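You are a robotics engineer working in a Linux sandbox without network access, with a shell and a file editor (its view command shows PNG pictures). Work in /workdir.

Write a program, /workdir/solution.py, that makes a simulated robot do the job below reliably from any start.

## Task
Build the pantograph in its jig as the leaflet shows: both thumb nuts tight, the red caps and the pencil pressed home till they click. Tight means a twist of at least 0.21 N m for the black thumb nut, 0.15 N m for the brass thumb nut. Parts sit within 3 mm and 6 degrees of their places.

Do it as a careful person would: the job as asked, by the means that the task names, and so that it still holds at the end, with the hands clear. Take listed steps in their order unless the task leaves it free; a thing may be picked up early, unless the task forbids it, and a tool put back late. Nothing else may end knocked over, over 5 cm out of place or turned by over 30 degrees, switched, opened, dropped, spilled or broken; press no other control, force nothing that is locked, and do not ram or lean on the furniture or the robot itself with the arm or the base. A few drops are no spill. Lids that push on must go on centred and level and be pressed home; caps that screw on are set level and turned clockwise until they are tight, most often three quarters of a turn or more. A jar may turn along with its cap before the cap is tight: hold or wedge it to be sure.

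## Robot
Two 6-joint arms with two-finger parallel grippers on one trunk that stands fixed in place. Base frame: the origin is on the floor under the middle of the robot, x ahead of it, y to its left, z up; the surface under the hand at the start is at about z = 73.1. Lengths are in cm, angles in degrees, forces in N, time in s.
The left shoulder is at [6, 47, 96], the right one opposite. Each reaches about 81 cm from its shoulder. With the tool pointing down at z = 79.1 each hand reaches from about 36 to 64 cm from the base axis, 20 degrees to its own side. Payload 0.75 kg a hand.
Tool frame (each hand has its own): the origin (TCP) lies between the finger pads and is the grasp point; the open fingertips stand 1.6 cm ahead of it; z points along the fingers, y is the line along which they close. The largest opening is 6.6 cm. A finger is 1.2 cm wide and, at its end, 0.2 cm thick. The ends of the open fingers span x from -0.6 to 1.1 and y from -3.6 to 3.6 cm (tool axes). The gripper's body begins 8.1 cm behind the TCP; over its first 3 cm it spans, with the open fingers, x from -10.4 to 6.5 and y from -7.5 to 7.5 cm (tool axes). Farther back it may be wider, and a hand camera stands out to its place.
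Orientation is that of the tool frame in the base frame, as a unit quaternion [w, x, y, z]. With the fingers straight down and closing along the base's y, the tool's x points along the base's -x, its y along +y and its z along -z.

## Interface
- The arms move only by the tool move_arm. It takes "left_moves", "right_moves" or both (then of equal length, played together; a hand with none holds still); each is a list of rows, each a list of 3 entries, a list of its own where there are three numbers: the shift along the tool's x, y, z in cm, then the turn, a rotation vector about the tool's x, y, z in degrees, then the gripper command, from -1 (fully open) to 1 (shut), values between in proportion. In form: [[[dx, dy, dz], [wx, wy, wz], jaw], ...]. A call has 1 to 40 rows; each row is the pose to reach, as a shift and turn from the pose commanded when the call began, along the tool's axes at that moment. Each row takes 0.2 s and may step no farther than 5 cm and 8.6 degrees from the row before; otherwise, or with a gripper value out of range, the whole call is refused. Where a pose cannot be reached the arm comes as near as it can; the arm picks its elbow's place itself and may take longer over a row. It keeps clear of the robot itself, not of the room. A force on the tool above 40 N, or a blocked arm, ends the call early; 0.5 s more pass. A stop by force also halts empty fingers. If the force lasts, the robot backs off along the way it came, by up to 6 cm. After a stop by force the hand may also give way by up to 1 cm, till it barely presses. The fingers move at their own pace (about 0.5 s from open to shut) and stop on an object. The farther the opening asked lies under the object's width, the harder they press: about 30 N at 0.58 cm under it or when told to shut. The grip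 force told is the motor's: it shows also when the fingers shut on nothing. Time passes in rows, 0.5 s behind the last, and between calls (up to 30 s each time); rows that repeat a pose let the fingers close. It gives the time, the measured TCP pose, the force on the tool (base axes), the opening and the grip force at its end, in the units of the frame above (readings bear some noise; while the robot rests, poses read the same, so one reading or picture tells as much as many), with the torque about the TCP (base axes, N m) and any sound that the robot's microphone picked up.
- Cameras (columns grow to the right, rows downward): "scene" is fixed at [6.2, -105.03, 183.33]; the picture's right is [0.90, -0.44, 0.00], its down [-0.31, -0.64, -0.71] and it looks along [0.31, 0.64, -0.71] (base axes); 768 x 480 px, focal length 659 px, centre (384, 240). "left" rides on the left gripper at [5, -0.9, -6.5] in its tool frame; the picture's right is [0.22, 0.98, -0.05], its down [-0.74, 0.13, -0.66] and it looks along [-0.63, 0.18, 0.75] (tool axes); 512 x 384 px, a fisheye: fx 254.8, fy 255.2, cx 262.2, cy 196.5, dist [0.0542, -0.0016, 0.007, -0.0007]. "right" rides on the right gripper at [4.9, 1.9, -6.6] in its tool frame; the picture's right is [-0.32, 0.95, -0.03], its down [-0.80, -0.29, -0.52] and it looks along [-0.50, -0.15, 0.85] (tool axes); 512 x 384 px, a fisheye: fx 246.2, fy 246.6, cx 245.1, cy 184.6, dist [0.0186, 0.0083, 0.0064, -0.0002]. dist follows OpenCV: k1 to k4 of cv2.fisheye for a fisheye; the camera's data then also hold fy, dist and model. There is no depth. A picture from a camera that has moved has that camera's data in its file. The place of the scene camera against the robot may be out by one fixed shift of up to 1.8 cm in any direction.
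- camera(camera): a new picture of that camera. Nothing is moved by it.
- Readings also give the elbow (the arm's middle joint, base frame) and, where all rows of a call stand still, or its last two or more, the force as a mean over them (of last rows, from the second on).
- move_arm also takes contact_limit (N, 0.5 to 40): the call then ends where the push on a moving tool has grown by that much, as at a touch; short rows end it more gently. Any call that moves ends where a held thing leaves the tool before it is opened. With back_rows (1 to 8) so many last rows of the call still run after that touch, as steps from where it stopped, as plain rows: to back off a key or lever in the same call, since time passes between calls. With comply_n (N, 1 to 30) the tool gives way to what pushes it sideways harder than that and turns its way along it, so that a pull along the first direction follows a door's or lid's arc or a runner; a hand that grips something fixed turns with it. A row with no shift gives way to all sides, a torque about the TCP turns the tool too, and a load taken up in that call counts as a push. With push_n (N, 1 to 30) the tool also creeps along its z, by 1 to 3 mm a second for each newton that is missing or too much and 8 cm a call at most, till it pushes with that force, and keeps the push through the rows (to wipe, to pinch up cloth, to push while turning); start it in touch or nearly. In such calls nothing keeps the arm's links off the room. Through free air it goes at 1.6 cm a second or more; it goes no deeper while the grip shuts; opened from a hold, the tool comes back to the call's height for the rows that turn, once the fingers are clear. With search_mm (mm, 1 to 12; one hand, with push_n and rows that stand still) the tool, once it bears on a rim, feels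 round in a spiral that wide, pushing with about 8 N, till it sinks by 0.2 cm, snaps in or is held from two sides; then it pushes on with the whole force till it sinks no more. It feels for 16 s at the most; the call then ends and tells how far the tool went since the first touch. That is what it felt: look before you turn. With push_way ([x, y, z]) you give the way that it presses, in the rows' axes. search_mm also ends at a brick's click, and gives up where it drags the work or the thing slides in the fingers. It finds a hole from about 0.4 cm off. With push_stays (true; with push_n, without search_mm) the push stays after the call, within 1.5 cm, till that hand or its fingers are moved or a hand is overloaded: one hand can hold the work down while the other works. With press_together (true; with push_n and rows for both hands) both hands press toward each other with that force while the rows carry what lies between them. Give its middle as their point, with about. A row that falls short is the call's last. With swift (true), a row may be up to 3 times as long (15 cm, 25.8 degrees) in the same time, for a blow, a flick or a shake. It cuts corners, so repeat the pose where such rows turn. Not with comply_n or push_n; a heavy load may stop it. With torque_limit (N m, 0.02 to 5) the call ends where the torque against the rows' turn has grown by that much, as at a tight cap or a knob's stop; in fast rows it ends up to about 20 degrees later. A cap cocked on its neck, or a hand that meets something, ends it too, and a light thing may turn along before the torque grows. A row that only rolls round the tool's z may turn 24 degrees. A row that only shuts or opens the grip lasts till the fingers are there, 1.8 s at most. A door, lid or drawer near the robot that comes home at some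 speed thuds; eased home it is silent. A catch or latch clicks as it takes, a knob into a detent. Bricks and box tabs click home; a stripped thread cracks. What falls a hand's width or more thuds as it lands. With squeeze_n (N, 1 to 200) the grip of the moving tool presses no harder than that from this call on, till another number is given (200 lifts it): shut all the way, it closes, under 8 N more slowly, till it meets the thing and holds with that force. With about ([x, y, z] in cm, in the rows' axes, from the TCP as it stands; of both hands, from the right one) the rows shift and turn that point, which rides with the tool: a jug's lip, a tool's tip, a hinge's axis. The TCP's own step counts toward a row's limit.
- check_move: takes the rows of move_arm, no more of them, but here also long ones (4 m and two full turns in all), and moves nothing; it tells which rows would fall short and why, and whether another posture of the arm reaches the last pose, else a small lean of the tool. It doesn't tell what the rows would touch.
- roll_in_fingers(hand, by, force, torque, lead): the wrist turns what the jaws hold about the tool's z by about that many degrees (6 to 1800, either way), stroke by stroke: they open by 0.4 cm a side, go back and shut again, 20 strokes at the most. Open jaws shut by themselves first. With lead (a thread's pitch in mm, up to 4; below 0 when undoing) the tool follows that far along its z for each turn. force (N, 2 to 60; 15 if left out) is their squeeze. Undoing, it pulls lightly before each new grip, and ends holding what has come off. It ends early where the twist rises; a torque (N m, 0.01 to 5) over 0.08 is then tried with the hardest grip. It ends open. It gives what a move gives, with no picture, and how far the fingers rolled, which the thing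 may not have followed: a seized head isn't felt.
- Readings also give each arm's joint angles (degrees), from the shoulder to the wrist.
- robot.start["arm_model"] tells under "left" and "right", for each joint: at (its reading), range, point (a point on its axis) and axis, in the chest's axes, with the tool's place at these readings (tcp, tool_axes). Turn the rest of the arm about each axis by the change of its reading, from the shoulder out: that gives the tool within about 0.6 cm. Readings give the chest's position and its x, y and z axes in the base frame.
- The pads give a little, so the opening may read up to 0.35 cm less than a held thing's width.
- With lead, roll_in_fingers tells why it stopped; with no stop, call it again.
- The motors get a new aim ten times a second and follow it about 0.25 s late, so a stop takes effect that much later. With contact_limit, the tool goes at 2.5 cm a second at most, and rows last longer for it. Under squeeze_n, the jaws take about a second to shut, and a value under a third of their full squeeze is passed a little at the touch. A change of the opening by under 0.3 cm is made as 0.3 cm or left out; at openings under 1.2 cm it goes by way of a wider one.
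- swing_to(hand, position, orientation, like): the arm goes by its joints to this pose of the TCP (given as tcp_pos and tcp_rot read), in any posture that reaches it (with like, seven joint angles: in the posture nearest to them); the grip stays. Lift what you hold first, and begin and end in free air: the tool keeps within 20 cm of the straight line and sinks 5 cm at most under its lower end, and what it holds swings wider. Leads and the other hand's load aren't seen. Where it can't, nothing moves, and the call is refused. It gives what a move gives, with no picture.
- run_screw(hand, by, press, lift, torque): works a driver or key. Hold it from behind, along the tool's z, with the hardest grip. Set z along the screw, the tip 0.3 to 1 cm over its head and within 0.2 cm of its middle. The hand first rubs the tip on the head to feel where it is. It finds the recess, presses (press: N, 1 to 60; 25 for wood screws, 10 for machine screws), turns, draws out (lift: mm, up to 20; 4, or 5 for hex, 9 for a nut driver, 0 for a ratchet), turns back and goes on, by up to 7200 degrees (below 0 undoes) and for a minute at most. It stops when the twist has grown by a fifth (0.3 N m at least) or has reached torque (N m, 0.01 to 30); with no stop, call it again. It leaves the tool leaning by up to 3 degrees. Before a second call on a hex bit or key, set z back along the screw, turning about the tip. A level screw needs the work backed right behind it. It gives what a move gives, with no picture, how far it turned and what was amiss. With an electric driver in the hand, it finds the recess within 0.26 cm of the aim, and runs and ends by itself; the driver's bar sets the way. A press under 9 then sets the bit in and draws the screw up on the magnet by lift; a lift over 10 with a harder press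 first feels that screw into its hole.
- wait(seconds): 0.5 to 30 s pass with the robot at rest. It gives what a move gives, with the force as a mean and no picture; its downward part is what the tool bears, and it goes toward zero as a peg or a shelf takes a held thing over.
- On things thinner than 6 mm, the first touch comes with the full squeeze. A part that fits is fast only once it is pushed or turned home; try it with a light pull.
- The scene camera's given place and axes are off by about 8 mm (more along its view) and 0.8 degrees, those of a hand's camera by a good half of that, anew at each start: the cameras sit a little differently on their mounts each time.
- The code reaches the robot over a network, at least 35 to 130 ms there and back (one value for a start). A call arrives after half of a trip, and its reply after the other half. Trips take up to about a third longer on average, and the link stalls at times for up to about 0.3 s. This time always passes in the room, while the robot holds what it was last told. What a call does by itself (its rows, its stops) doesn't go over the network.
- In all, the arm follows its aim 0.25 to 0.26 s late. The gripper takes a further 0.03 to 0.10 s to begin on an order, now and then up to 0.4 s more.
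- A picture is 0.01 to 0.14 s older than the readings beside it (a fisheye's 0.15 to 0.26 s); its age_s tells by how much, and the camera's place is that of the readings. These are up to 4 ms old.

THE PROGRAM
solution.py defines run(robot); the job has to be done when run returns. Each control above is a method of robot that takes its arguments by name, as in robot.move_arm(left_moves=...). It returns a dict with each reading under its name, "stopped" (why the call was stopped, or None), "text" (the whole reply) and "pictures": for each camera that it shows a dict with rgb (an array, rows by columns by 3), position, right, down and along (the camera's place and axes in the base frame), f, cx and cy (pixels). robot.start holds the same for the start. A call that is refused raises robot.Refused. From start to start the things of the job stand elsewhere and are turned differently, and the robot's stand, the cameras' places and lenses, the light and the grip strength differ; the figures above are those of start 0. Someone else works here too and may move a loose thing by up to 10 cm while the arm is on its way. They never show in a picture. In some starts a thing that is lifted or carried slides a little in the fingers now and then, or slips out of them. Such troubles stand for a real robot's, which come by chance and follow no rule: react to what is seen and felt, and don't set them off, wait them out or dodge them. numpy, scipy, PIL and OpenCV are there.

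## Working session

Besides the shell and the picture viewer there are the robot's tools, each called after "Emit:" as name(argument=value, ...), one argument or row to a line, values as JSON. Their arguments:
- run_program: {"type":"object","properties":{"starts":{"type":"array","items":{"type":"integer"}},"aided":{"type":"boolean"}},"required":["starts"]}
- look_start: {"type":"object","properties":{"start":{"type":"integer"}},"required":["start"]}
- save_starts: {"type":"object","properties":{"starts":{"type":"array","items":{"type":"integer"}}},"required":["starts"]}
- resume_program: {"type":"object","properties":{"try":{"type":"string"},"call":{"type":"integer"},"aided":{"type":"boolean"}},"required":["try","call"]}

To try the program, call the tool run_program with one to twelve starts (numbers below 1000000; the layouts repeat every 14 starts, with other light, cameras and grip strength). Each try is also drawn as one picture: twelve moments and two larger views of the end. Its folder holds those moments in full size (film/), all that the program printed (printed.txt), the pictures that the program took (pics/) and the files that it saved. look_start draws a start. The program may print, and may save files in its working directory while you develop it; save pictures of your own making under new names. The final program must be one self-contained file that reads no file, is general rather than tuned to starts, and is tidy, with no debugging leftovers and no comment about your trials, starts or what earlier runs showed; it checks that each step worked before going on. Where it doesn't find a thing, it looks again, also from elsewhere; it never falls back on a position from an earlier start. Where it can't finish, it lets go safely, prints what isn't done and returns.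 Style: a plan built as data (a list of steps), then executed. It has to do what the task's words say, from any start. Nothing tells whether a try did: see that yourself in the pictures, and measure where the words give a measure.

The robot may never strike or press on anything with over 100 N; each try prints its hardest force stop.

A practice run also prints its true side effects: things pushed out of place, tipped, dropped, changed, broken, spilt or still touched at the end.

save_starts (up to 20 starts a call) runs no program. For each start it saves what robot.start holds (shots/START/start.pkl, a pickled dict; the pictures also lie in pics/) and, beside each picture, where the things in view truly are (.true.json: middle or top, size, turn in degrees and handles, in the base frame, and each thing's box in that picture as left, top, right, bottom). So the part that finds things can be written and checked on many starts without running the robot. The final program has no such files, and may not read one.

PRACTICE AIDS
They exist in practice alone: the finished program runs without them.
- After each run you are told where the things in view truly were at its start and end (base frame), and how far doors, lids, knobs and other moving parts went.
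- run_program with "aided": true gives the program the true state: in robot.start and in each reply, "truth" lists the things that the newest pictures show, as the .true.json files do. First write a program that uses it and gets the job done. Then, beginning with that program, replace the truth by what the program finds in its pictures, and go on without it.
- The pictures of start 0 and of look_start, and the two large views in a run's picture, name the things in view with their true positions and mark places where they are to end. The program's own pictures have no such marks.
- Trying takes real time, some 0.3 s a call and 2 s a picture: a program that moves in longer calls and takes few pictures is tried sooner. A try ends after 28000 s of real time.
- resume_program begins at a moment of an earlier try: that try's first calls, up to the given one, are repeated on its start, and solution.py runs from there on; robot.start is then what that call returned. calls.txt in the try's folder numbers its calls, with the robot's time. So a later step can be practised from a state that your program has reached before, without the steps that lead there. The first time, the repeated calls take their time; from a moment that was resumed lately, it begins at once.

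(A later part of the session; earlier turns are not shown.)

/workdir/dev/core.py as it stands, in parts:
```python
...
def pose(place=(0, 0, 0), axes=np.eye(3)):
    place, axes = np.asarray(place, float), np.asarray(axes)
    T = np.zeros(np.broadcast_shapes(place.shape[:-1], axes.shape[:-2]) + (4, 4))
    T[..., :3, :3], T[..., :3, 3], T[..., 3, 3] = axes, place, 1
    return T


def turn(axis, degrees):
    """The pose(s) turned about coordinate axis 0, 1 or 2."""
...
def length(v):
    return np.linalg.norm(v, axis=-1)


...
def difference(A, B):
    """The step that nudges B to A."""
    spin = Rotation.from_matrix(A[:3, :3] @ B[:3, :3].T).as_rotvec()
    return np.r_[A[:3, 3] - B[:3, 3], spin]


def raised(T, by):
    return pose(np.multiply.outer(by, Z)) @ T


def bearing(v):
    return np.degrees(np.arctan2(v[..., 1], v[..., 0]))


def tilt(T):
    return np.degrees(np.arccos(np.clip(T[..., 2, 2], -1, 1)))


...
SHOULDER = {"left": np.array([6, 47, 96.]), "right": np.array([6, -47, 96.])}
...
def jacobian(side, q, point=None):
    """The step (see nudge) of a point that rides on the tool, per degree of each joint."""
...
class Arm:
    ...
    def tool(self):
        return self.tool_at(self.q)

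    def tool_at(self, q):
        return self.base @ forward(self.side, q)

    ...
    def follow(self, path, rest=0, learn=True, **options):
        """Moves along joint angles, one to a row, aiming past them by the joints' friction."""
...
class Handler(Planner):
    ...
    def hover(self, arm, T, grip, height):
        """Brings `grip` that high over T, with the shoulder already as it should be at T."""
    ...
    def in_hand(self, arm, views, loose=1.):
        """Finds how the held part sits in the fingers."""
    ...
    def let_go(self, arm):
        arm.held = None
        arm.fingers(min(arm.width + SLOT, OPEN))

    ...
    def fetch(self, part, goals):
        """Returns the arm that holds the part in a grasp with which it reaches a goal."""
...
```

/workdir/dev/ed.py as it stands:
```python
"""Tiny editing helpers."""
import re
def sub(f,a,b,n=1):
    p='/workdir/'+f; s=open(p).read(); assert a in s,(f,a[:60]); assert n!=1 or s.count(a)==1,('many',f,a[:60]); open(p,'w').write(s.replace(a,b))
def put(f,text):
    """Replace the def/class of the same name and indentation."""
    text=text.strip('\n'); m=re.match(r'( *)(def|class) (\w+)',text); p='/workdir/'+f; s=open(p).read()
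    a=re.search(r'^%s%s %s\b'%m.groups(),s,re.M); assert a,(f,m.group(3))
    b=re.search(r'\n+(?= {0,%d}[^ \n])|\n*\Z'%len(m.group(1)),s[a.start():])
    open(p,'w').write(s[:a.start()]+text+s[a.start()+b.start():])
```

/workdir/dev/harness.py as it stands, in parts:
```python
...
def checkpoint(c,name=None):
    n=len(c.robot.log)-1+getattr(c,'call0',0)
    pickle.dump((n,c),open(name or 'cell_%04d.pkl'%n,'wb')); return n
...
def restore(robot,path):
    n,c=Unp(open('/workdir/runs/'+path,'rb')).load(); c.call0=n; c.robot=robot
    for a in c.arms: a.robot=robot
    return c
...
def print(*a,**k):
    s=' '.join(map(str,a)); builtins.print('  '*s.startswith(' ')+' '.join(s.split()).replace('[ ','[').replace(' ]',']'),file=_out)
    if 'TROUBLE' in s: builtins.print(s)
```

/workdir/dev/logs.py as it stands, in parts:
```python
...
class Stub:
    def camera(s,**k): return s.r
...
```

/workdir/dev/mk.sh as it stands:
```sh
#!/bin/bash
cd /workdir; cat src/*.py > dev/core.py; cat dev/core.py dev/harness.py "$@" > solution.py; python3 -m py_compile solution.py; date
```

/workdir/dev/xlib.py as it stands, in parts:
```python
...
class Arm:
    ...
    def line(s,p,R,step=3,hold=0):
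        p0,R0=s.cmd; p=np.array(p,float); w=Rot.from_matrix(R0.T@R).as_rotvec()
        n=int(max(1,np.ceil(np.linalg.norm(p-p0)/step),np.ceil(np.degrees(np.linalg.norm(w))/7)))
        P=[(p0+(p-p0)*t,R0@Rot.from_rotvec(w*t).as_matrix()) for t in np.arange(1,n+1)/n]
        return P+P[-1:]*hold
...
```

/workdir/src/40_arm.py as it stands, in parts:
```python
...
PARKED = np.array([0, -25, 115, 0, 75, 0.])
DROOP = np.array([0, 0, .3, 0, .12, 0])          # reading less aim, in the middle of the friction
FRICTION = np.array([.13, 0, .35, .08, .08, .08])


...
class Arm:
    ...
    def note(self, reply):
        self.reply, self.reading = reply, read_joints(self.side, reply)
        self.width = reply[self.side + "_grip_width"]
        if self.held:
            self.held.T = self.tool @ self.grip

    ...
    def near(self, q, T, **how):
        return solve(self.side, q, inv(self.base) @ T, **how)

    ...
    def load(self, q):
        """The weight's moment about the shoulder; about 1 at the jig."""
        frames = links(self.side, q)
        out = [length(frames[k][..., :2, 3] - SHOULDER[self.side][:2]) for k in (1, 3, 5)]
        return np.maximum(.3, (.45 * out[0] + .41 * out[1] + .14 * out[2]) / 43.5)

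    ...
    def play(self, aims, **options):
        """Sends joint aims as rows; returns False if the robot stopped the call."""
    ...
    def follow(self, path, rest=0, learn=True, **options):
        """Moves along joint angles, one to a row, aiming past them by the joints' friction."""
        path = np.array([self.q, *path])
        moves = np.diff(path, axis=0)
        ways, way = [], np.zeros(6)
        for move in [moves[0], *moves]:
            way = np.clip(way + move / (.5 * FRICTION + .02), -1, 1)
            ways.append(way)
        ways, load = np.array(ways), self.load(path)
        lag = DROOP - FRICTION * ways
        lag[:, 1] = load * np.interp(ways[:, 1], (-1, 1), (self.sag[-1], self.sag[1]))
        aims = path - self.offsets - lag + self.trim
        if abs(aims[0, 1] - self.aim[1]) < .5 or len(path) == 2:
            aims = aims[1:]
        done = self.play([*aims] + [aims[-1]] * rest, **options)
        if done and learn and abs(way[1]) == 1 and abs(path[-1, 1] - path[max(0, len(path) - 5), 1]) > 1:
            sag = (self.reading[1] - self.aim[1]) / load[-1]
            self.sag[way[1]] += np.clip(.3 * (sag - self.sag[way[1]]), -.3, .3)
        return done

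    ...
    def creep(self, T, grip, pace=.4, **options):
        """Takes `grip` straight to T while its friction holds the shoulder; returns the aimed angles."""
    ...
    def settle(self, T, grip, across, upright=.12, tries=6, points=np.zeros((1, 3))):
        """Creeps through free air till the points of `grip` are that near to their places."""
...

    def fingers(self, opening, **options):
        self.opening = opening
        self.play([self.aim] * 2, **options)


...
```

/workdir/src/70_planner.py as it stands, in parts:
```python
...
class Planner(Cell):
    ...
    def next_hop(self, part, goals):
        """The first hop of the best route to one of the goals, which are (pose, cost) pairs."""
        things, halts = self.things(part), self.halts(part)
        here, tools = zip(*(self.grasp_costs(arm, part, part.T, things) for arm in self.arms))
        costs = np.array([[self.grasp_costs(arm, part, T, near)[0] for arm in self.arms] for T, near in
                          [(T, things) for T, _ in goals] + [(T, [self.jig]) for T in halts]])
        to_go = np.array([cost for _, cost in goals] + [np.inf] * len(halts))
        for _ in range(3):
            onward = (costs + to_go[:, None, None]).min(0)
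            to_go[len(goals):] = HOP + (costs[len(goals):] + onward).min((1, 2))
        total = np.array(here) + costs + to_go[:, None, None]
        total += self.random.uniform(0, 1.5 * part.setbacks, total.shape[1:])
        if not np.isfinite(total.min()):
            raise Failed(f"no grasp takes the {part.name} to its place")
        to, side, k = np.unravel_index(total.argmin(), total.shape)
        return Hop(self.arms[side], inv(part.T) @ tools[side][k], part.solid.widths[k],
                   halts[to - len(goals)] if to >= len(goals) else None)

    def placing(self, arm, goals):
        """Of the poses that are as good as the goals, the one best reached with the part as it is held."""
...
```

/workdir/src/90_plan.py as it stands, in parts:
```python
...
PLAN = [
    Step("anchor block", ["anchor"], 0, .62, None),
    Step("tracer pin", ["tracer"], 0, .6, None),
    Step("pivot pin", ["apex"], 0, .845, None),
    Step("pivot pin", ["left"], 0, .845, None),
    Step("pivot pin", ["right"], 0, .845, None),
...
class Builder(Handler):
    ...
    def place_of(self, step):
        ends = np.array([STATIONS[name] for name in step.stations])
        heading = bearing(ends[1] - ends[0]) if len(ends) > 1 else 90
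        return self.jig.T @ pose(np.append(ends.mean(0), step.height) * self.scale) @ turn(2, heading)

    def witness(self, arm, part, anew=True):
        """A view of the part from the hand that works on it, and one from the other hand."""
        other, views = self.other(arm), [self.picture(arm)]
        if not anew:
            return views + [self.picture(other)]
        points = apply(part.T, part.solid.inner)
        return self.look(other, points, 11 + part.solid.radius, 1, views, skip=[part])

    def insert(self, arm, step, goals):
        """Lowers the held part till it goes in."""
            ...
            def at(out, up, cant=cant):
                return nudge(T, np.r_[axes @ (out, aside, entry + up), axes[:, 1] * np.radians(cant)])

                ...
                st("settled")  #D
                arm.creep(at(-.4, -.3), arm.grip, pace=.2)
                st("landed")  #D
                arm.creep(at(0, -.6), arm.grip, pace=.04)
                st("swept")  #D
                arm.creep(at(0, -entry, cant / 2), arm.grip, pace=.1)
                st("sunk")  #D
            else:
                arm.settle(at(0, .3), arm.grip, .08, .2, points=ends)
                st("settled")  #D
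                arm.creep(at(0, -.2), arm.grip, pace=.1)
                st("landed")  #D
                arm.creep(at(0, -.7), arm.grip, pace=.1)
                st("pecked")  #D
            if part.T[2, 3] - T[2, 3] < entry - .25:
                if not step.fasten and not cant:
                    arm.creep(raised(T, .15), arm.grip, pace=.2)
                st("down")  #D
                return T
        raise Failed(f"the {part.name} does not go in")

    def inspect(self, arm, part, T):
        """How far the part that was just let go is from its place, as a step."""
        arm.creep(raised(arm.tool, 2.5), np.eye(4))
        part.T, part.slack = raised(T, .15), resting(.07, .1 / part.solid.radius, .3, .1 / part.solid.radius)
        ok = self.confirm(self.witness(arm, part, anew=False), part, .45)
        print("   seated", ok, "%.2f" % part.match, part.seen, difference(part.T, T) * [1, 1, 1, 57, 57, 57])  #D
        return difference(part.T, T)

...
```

```bash
cd /workdir/dev && python3 - <<'EOF'
from ed import *
sub('src/40_arm.py','[0, 0, .3, 0, .12, 0])  ','[0, 0, .26, 0, .1, 0])  ')
sub('src/40_arm.py','''FRICTION = np.array([.13, 0, .35, .08, .08, .08])
''','''FRICTION = np.array([.11, 0, .5, .1, .3, .12])
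STIFFNESS = np.array([.75, 4.6, 4.5, 1.36, .65, .18])    # N m per degree
''')
sub('src/40_arm.py','move / (.5 * FRICTION + .02)','move / (.3 * FRICTION + .02)')
sub('src/40_arm.py','''        self.width = reply[self.side + "_grip_width"]
''','''        self.width, self.force = reply[self.side + "_grip_width"], np.array(reply[self.side + "_force"])
        self.heard = "".join(line for line in reply["text"].splitlines() if line.startswith("heard"))
''')
sub('src/40_arm.py','''    def fingers(self''','''    def bear(self, T, force, rows=3):
        """Presses the held part straight down with about that force, keeping it over T."""
        q = self.near(self.q, raised(T, self.held.T[2, 3] - T[2, 3]), grip=self.grip)
        torques = np.degrees(jacobian(self.side, q, T[:3, 3])[2]) * -force / 100
        lag = DROOP + np.eye(6)[1] * self.sag[1] * self.load(q)
        return self.play(np.linspace(self.aim, q - self.offsets - lag + torques / STIFFNESS, rows + 1)[1:])

    def fingers(self''')
sub('src/70_planner.py','''        to_go = np.array([cost''','''        if part.name.endswith("nut"):
            costs[:len(goals)] += (180 - tilt(part.solid.grasps)) / 3
        to_go = np.array([cost''')
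sub('src/90_plan.py','''                arm.settle(at(0, .3), arm.grip, .08, .2, points=ends)
                st("settled")  #D
                arm.creep(at(0, -.2), arm.grip, pace=.1)
                st("landed")  #D
                arm.creep(at(0, -.7), arm.grip, pace=.1)
                st("pecked")  #D
''','''                for out in (-.03, -.13, .07):
                    arm.settle(at(out, .3), arm.grip, .08, .2, points=ends)
                    st("settled")  #D
                    arm.creep(at(out, -.15), arm.grip, pace=.1)
                    st("landed")  #D
                    arm.creep(at(out, -.5), arm.grip, pace=.1)
                    st("pecked")  #D
                    if part.T[2, 3] - T[2, 3] < entry - .25:
                        break
''')
EOF
cat > x12.py <<'EOF'
def main(robot):
    c=restore(robot,'025_start13/cell_0326.pkl')
    for k in (11,10,9,12,13):
        step=PLAN[k]; goal=c.place_of(step); goals=[(goal,0)]; print(checkpoint(c),step[:2])
        part=min((p for p in c.parts if p.name==step.part and not p.built),key=lambda p:length(p.middle-goal[:3,3]))
        arm=c.fetch(part,goals); T=c.placing(arm,goals)
        axes=turn(2,bearing(T[:3,3]-SHOULDER[arm.side]))[:3,:3]
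        def st(w):
            d=difference(part.T,T); print('  ',w,d[:3]@axes,np.degrees(d[3:]@axes).round(1),(arm.reply[arm.side+'_force']@axes).round(),arm.width,arm.reply[arm.side+'_ft_torque'][2])
        if k<12:
            T=c.insert(arm,step,goals)
            for F in range(2,34,4):
                arm.bear(T,F); st('F%d'%F)
                if 'snap' in arm.heard: break
            arm.creep(part.T,arm.grip); st('eased')
            c.let_go(arm)
        else:
            m=raised(T,step.entry*c.scale); c.hover(arm,m,arm.grip,1); print(c.in_hand(arm,c.witness(arm,part)),part.match,arm.q)
            arm.settle(raised(m,.3),arm.grip,.05,.2); st('settled')
            arm.creep(raised(m,-.15),arm.grip,pace=.1); st('landed')
            arm.creep(raised(m,-.45),arm.grip,pace=.1); st('pecked'); print(checkpoint(c))
            for _ in range(2):
                arm.note(robot.roll_in_fingers(hand=arm.side,by=900,force=15,torque=.2 if k==12 else .27,lead=1)); st('rolled')
                if arm.reply['stopped']: break
            arm.held=None; arm.aim=arm.reading; arm.adrift=True; arm.opening=arm.width
        c.inspect(arm,part,T); part.built=True
    print(checkpoint(c))
EOF
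./mk.sh dev/x12.py
```

```text
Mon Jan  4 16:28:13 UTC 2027
```

Emit:
resume_program(
  try="025_start13",
  call=326,
  aided=true,
)

```text
start 13: the program ran to its end; ended at 1106 s after 158 calls; force stops 0; side effects: pg nut on the floor; the hand isn't clear of pg knob; picture: runs/027_start13/film.png
truly, at the start (base frame, cm): anchor block middle [63.1, -37.7, 74.9], turned -148.0 degrees; tracer pin middle [58.4, -48.5, 75.1], turned -92.0 degrees; pivot pin middle [48.9, -38.3, 75.2], turned 164.0 degrees; pivot pin middle [45.8, -41.1, 75.2], turned -68.0 degrees; pivot pin middle [46.9, -46.2, 75.2], turned 179.0 degrees; anchor bar middle [51.2, 38.3, 74.3], turned 178.0 degrees; pencil bar middle [50.7, 32.5, 75.0], turned 176.0 degrees; short bar middle [44.7, 28.6, 74.3], turned 171.0 degrees; short bar middle [45.0, 23.2, 74.3], turned -19.0 degrees; black thumb nut middle [65.2, -44.7, 74.1], turned 96.0 degrees; brass thumb nut middle [56.4, -42.1, 74.1], turned -13.0 degrees; pivot cap middle [51.6, -36.3, 74.1], turned 85.0 degrees; pivot cap middle [51.3, -39.8, 74.1], turned -7.0 degrees; pivot cap middle [51.0, -45.5, 74.1], turned 120.0 degrees; green pencil middle [65.1, -48.8, 78.2], turned 178.0 degrees; parts board middle [56.5, -42.3, 75.3], turned -92.0 degrees
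truly, at the end (base frame, cm): anchor block middle [46.1, 12.7, 75.2], turned -94.0 degrees; tracer pin middle [44.8, -5.2, 75.5], turned -4.0 degrees; anchor bar middle [56.1, 3.0, 75.4], turned -44.0 degrees; pencil bar middle [54.9, -15.0, 76.8], turned -144.0 degrees; short bar middle [50.4, -1.1, 76.0], turned 35.0 degrees; short bar middle [49.8, -10.0, 75.4], turned -44.0 degrees; black thumb nut middle [46.1, 12.7, 77.0], turned 107.0 degrees; pivot cap middle [54.9, -14.9, 77.1], turned 90.0 degrees; pivot cap middle [56.2, 3.0, 77.1], turned 115.0 degrees; pivot cap middle [66.2, -6.8, 77.1], turned 60.0 degrees; green pencil middle [65.0, -48.8, 78.2], turned 178.0 degrees; parts board middle [51.4, 30.8, 73.4], turned -91.0 degrees; leaflet middle [81.3, -0.8, 86.7], turned -101.0 degrees; parts board middle [56.5, -42.2, 75.3], turned -92.0 degrees
```

```bash
cd /workdir && cut -c1-400 runs/027_start13/trace.txt
```

```text
326 ('red cap', ['right'])
  picked right w 1.53/1.63 m 0.71 lean 4 [-0.01 -0. 0.3] [0.05 0.01 0.35]
  grip [0.11 -0.01 -0. -0.75 1.91 0.06] m 0.72 [34. 56. 50. -1. 69. 1.]
  settled [-0.09 0.04 0.2] [0. 2.2 -0.] [-9. -1. -2.]
  landed [-0.02 -0.08 -0.12] [-0.3 1.7 0.1] [14. 1. 1.]
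  pecked [0.14 -0.08 -0.1] [-0.3 1.3 0.1] [12. 0. 2.]
  settled [-0.2 0.03 0.23] [0. 2.5 -0.] [-8. -0. -3.]
  landed [-0.09 0.01 -0.08] [-0. 2. 0.] [13. 0. -0.]
  pecked [-0.03 0. -0.34] [-0.1 1.6 0.] [3. 0. -0.]
  down [-0.03 0. -0.34] [-0.1 1.6 0.] [3. 0. -0.]
  F2 [-0.06 -0.01 0.14] [-0.1 0.4 -0.2] [14. 1. 7.] 1.53 -0.04
  F6 [0.01 -0.01 0.12] [-0.2 0.1 -0.2] [-1. -0. 12.] 1.53 0.0
  F10 [-0.06 -0.02 0.11] [-0.2 0.3 -0.2] [-2. -1. 15.] 1.53 -0.05
  [24] move_arm: None ['heard: snap']
  F14 [-0.05 -0.03 0.05] [-0.3 0.1 -0.2] [6. 1. 16.] 1.53 -0.01
  eased [-0.05 -0.02 0.05] [-0.3 0.1 -0.1] [2. 1. 1.] 1.53 -0.02
  seated True 0.78 75 [0.03 -0.02 -0. -2.15 2.6 0.8]
355 ('red cap', ['left'])
  picked right w 1.55/1.63 m 0.83 lean 39 [0.01 -0.06 0.92] [-0.01 -0.13 0.99]
  grip [0.08 -0.04 -0.02 0.47 0.98 -0.33] m 0.79 [45. 62. 46. -2. 34. 1.]
  settled [-0.03 0.06 0.25] [-0.2 0.6 0.4] [-9. 0. -2.]
  landed [-0.03 -0.06 -0.06] [-0.2 0.1 0.] [11. -1. -1.]
  pecked [-0.09 -0.04 -0.57] [-0.3 -0.6 0.2] [12. 0. -1.]
  down [-0.09 -0.04 -0.57] [-0.3 -0.6 0.2] [12. 0. -1.]
  F2 [-0.29 -0.05 0.23] [-0.1 -0.1 -0.] [-10. 1. 6.] 1.55 0.02
  F6 [-0.2 -0.01 0.2] [-0.1 0.3 0.1] [-7. -0. 11.] 1.55 -0.03
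  F10 [-0.28 -0.01 0.17] [-0.2 0.7 0.2] [-3. -1. 14.] 1.55 0.02
  [50] move_arm: None ['heard: snap']
  F14 [-0.38 -0.04 0.12] [-0. 1.1 0.] [-0. 0. 14.] 1.55 0.03
  eased [-0.33 -0.03 0.11] [-0. 1. 0.2] [7. 1. -4.] 1.55 0.0
  seated True 0.75 89 [-0.06 -0.05 0.07 -1.43 2.04 0.96]
381 ('red cap', ['apex'])
  picked right w 1.53/1.63 m 0.81 lean 45 [-0.02 0.16 0.96] [-0.04 0.14 1.01]
  grip [0.06 -0. -0.05 -0.13 0.73 0.25] m 0.78 [34. 64. 45. 1. 29. -1.]
  settled [-0.12 -0.03 0.22] [0.1 1. -0.2] [-5. 0. -2.]
  landed [0.03 -0.1 -0.01] [-0.3 -0.3 -0.] [12. -0. -1.]
  pecked [0.22 0. 0.] [0. -1.9 0.2] [13. 0. 1.]
  settled [-0.16 0.01 0.33] [-0.1 1. 0.2] [-10. -0. 0.]
  landed [-0.03 0.05 0.09] [0. -0.3 0.1] [10. -0. -0.]
  pecked [-0.16 -0.02 -0.45] [-0.1 -0.8 0.1] [8. 1. -2.]
  down [-0.16 -0.02 -0.45] [-0.1 -0.8 0.1] [8. 1. -2.]
  F2 [-0.13 0.02 0.17] [0.1 0.3 -0.1] [-16. -0. 6.] 1.53 -0.03
  F6 [-0.14 -0. 0.16] [-0. 0.5 -0.1] [-1. 1. 11.] 1.53 -0.01
  [86] move_arm: None ['heard: snap']
  F10 [-0.25 0. 0.09] [-0.2 0.8 -0.] [4. -0. 12.] 1.53 -0.02
  eased [-0.21 0.03 0.08] [-0.3 0.8 0.] [2. 1. -0.] 1.53 -0.04
  seated True 0.77 81 [-0.08 -0.04 0.08 -0.5 1.09 -0.38]
417 ('brass thumb nut', ['tracer'])
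  picked right w 2.48/2.53 m 0.82 lean 0 [0.05 0.04 0.53] [0. -0. 0.47]
True 0.7622124986048898 [47.49 59.35 43.29 -0.03 78.71 15.14]
  settled [-0.03 0. 1.13] [-0. -0.5 0.] [-9. -0. -2.] 2.48 -0.01
  landed [0.07 0.01 1.11] [-0.1 -0.7 0.] [2. 1. 1.] 2.48 -0.01
  pecked [0.21 0. 0.89] [-0.1 -1.3 0.1] [14. 0. 5.] 2.48 -0.01
437
  [112] roll_in_fingers: the grip shut on nothing ['heard: thud', 'fingers rolled: 140.0', 'strokes: 2', 'stopped: the grip shut on nothing']
  rolled [0.41 -0.69 1.06] [-0.7 0.9 -162.7] [-10. 0. 1.] 0.0 -0.01
  seated False 0.20 93 [0. 0. 0.15 0. 0. 0.]
441 ('black thumb nut', ['anchor'])
  picked right w 3.15/3.23 m 0.80 lean 20 [0.05 -0.04 0.73] [0.07 -0.05 0.78]
  picked left w 3.14/3.23 m 0.86 lean 0 [0.18 0.08 0.28] [-0. 0. 0.47]
True 0.7360321238090969 [-40.13 46.76 68.64 0.04 66.07 -0.]
  settled [-0.03 -0.03 1.18] [-0.2 -0.1 -0.1] [10. -0. -2.] 3.12 0.04
  landed [-0.07 0.06 0.82] [0.2 -0.5 -0.2] [12. 1. -1.] 3.12 0.03
  pecked [-0.05 0.07 0.82] [0.2 -1.2 -0.] [12. 1. 2.] 3.12 -0.05
479
  [154] roll_in_fingers: None ['fingers rolled: 403.0', 'strokes: 8']
  rolled [0.04 -0.09 0.35] [1. -1.2 -157.7] [-3. -0. 0.] 4.85 0.01
  [155] roll_in_fingers: None ['fingers rolled: 421.0', 'strokes: 7']
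  rolled [-0.26 -0.13 -0.29] [1.2 -1.7 -153.9] [1. 1. -0.] 4.9 0.02
  seated True 0.77 172 [-0.04 -0.06 0.58 0.08 0.38 0.3]
484
cpu 6 calls 158
```

```bash
cd /workdir/dev && cat > x13.py <<'EOF'
def main(robot):
    c=restore(robot,'027_start13/cell_0417.pkl')
    step=PLAN[12]; goal=c.place_of(step); goals=[(goal,0)]
    part=[p for p in c.parts if p.name==step.part][0]
    arm=c.fetch(part,goals); T=c.placing(arm,goals)@turn(2,165)
    axes=turn(2,bearing(T[:3,3]-SHOULDER[arm.side]))[:3,:3]
    m=raised(T,step.entry*c.scale)
    def proj():
        q=arm.q
        for _ in range(2):
            p=(arm.tool_at(q)@arm.grip)[:3,3]; q[1]+=(m[2,3]-p[2])/jacobian(arm.side,q,p)[2,1]
        return q,((arm.tool_at(q)@arm.grip)[:3,3]-m[:3,3])@axes
    def st(w):
        d=difference(arm.tool@arm.grip,T); print('  ',w,d[:3]@axes,proj()[1][:2],(arm.force@axes).round(),arm.width,arm.reply[arm.side+'_ft_torque'][2],round(arm.q[5]))
    def tr():
        robot.camera(camera='left'); t={x['name']:x for x in robot.truth}
        a,b=t.get(step.part),t.get('tracer pin')
        print('   truth',a and (a['centre'],a['yaw'],a.get('tilt')),b and (b['centre'],b['yaw'],b.get('tilt')))
    c.hover(arm,m,arm.grip,1); print(c.in_hand(arm,c.witness(arm,part)),part.match,arm.q); tr()
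    for out,side in ((0,0),(.1,0),(-.1,0),(0,.1),(0,-.1),(0,0)):
        goal=pose(axes@(out,side,0))@m; trim=np.zeros(6)
        for k in range(6):
            q=arm.near(arm.q,goal,grip=arm.grip); q[1]=arm.q[1]
            arm.follow([q,q]); arm.trim+=np.clip(.35*(q-arm.q),-.15,.15)*(1,0,1,1,1,1)
            if length(proj()[1][:2]-(out,side))<.05: break
        st('aligned %d'%k)
        q=proj()[0]; aim=q-arm.offsets-DROOP; aim[1]+=.2-arm.sag[1]
        arm.play(np.linspace(aim-(0,2,0,0,0,0),aim,4)); st('landed'); tr()
        if (out,side)==(0,0) and 'seen' in dir(): break
        seen=1
        arm.play([aim-(0,5,0,0,0,0)]*2); st('lifted')
    print(checkpoint(c))
    for k in range(6):
        here=pose(np.append(T[:2,3],part.T[2,3]))@turn(2,bearing(part.T[:3,0])); q=arm.q; aims=[]
        for a in np.arange(1,8)*7.5:
            q=arm.near(q,here@turn(2,-a),grip=arm.grip); aims.append(q-arm.offsets-DROOP+(0,.2-arm.sag[1],0,0,0,0))
        arm.play(aims); st('turned'); tr()
    print(checkpoint(c))
    arm.creep(raised(part.T,.3),arm.grip); st('pulled'); tr()
EOF
./mk.sh dev/x13.py
```

```text
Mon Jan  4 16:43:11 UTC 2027
```

Emit:
resume_program(
  try="027_start13",
  call=417,
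  aided=true,
)

```text
start 13: the program ran to its end; ended at 935 s after 69 calls; force stops 0; side effects: pg nut is still touched; picture: runs/028_start13/film.png
truly, at the start (base frame, cm): anchor block middle [63.1, -37.7, 74.9], turned -148.0 degrees; tracer pin middle [58.4, -48.5, 75.1], turned -92.0 degrees; pivot pin middle [48.9, -38.3, 75.2], turned 164.0 degrees; pivot pin middle [45.8, -41.1, 75.2], turned -68.0 degrees; pivot pin middle [46.9, -46.2, 75.2], turned 179.0 degrees; anchor bar middle [51.2, 38.3, 74.3], turned 178.0 degrees; pencil bar middle [50.7, 32.5, 75.0], turned 176.0 degrees; short bar middle [44.7, 28.6, 74.3], turned 171.0 degrees; short bar middle [45.0, 23.2, 74.3], turned -19.0 degrees; black thumb nut middle [65.2, -44.7, 74.1], turned 96.0 degrees; brass thumb nut middle [56.4, -42.1, 74.1], turned -13.0 degrees; pivot cap middle [51.6, -36.3, 74.1], turned 85.0 degrees; pivot cap middle [51.3, -39.8, 74.1], turned -7.0 degrees; pivot cap middle [51.0, -45.5, 74.1], turned 120.0 degrees; green pencil middle [65.1, -48.8, 78.2], turned 178.0 degrees; parts board middle [56.5, -42.3, 75.3], turned -92.0 degrees
truly, at the end (base frame, cm): anchor block middle [46.3, 12.8, 75.2], turned -94.0 degrees; tracer pin middle [44.9, -5.2, 75.6], turned -7.0 degrees; anchor bar middle [56.2, 3.0, 75.4], turned -44.0 degrees; pencil bar middle [54.9, -15.0, 76.8], turned -144.0 degrees; short bar middle [50.6, -1.1, 76.1], turned 36.0 degrees; short bar middle [49.9, -10.1, 75.5], turned -44.0 degrees; black thumb nut middle [65.1, -44.7, 74.1], turned 96.0 degrees; brass thumb nut middle [44.9, -5.1, 77.8], turned -162.0 degrees; pivot cap middle [54.9, -15.0, 77.1], turned 91.0 degrees; pivot cap middle [56.2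, 3.0, 77.1], turned 117.0 degrees; pivot cap middle [66.2, -6.8, 77.1], turned 62.0 degrees; green pencil middle [65.0, -48.8, 78.2], turned 178.0 degrees; parts board middle [51.4, 30.8, 73.4], turned -91.0 degrees; leaflet middle [81.3, -0.8, 86.7], turned -101.0 degrees; parts board middle [56.5, -42.2, 75.3], turned -92.0 degrees
```

```bash
cd /workdir && cut -c1-300 runs/028_start13/trace.txt
```

```text
  picked right w 2.48/2.53 m 0.83 lean 0 [0.03 0.02 0.51] [0. -0. 0.47]
True 0.7823242724565741 [47.74 56.92 48.52 -0.57 75.55 -149.2]
  truth ([44.8, -5.2, 78.4], 150.0, 1) ([44.8, -5.2, 75.5], -3.0, 0)
  aligned 0 [-0.07 0.02 0.61] [0.01 0.02] [13. 1. 7.] 2.48 -0.03 -149
  landed [-0.05 0.02 0.62] [0.03 0.02] [-4. 0. 5.] 2.48 0.0 -149
  truth ([44.8, -5.2, 77.7], 150.0, 1) ([44.9, -5.2, 75.5], -4.0, 0)
  lifted [0.54 0.03 2.72] [-0.04 0.03] [12. -0. -3.] 2.48 0.01 -149
  aligned 5 [0.67 -0.07 2.83] [0.06 -0.07] [11. 1. -0.] 2.48 -0.04 -149
  landed [0.14 -0.11 1.18] [0.04 -0.11] [-2. 1. 7.] 2.48 -0.04 -149
  truth ([45.1, -5.1, 78.3], 150.0, 1) ([45.1, -5.1, 76.0], -4.0, 0)
  lifted [0.46 -0.09 2.37] [-0.02 -0.09] [-4. 1. -6.] 2.48 0.03 -149
  aligned 5 [0.32 -0.05 2.11] [-0.08 -0.05] [-2. 0. -1.] 2.48 0.02 -149
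  landed [0.16 -0.09 1.18] [0.05 -0.09] [-6. 1. 6.] 2.48 0.02 -149
  truth ([45.0, -5.1, 78.3], 150.0, 1) ([45.1, -5.1, 76.0], -4.0, 1)
  lifted [0.58 -0.05 3.05] [-0.1 -0.05] [16. 1. -4.] 2.48 0.0 -149
  aligned 3 [0.83 0.14 3.67] [-0.02 0.14] [-12. 0. -2.] 2.48 0.05 -149
  landed [0.18 0.11 1.19] [0.07 0.11] [-11. -1. 6.] 2.48 -0.01 -149
  truth ([44.9, -4.9, 78.3], 150.0, 0) ([45.0, -4.9, 76.0], -4.0, 0)
  lifted [0.67 0.15 2.77] [0.08 0.15] [8. 1. -5.] 2.48 0.0 -149
  aligned 3 [0.55 -0.07 2.73] [-0.03 -0.07] [3. -0. -2.] 2.48 0.03 -149
  landed [0.13 -0.14 1.19] [0.02 -0.14] [0. -1. 6.] 2.48 -0.03 -149
  truth ([45.1, -5.1, 78.3], 150.0, 0) ([45.1, -5.1, 76.0], -5.0, 0)
  lifted [0.54 -0.07 2.7] [-0.03 -0.07] [6. -0. -5.] 2.48 0.05 -149
  aligned 2 [0.62 0.02 2.75] [0.04 0.02] [3. 1. -1.] 2.48 -0.01 -149
  landed [0.21 -0. 1.18] [0.11 -0.] [-0. -0. 10.] 2.48 -0.02 -149
  truth ([45.0, -5.0, 78.2], 150.0, 0) ([45.0, -5.0, 76.0], -5.0, 1)
472
  turned [-0.05 0.01 0.73] [-0.01 0.01] [-15. 0. -1.] 2.48 0.07 -96
  truth ([44.9, -5.2, 77.8], 98.0, 0) ([44.8, -5.2, 75.6], -6.0, 0)
  turned [0.01 -0.01 0.61] [0.09 -0.01] [-16. -0. 4.] 2.48 0.03 -45
  truth ([44.9, -5.2, 77.7], 46.0, 0) ([44.9, -5.2, 75.5], -9.0, 0)
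  turned [0.03 -0.01 0.58] [0.13 -0.01] [1. 0. 9.] 2.48 0.06 6
  truth ([44.9, -5.1, 77.7], -6.0, 0) ([44.9, -5.1, 75.5], -9.0, 0)
  turned [0.04 -0.05 0.55] [0.14 -0.06] [11. 1. 12.] 2.48 0.04 57
  truth ([44.9, -5.1, 77.6], -58.0, 1) ([44.9, -5.1, 75.4], -8.0, 1)
  turned [0.05 -0.06 0.54] [0.16 -0.07] [10. 0. 10.] 2.48 0.07 109
  truth ([44.9, -5.1, 77.6], -110.0, 1) ([44.9, -5.1, 75.4], -8.0, 1)
  turned [0.07 -0.02 0.5] [0.19 -0.02] [2. 0. 11.] 2.48 0.01 162
  truth ([44.9, -5.1, 77.6], -162.0, 1) ([44.9, -5.1, 75.5], -7.0, 1)
484
  pulled [0.02 -0.03 0.61] [0.1 -0.03] [-7. 0. -3.] 2.48 0.04 161
  truth ([44.9, -5.1, 77.8], -162.0, 1) ([44.9, -5.2, 75.6], -7.0, 1)
cpu 1 calls 69
```

```bash
cd /workdir && wc src/* && cat dev/mk.sh
```

```text
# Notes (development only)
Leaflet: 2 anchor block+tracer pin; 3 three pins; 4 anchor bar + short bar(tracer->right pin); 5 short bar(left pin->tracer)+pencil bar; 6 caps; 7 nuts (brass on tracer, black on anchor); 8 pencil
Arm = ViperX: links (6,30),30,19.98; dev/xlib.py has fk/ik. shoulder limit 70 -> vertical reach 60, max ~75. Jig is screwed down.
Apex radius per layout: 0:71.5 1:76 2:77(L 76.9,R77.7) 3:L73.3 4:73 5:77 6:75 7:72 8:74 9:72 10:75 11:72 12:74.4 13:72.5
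Overhead posture is BLOCKED (arm near body at q1<-93.5): not usable. Far apex ideas: tilted pin insertion, fingertip grips, press via held nut.
   23   116   727 src/00_head.py
  132   638  4580 src/10_geometry.py
  261  1843 14457 src/20_solids.py
  258  1697 13729 src/30_vision.py
  195  1123  9105 src/40_arm.py
  134   807  7013 src/50_rig.py
  321  2082 18008 src/60_cell.py
   98   693  5453 src/70_planner.py
   95   505  4359 src/80_handling.py
  118   653  5701 src/90_plan.py
 1635 10157 83132 total
#!/bin/bash
cd /workdir; cat src/*.py > dev/core.py; cat dev/core.py dev/harness.py "$@" > solution.py; python3 -m py_compile solution.py; date
```

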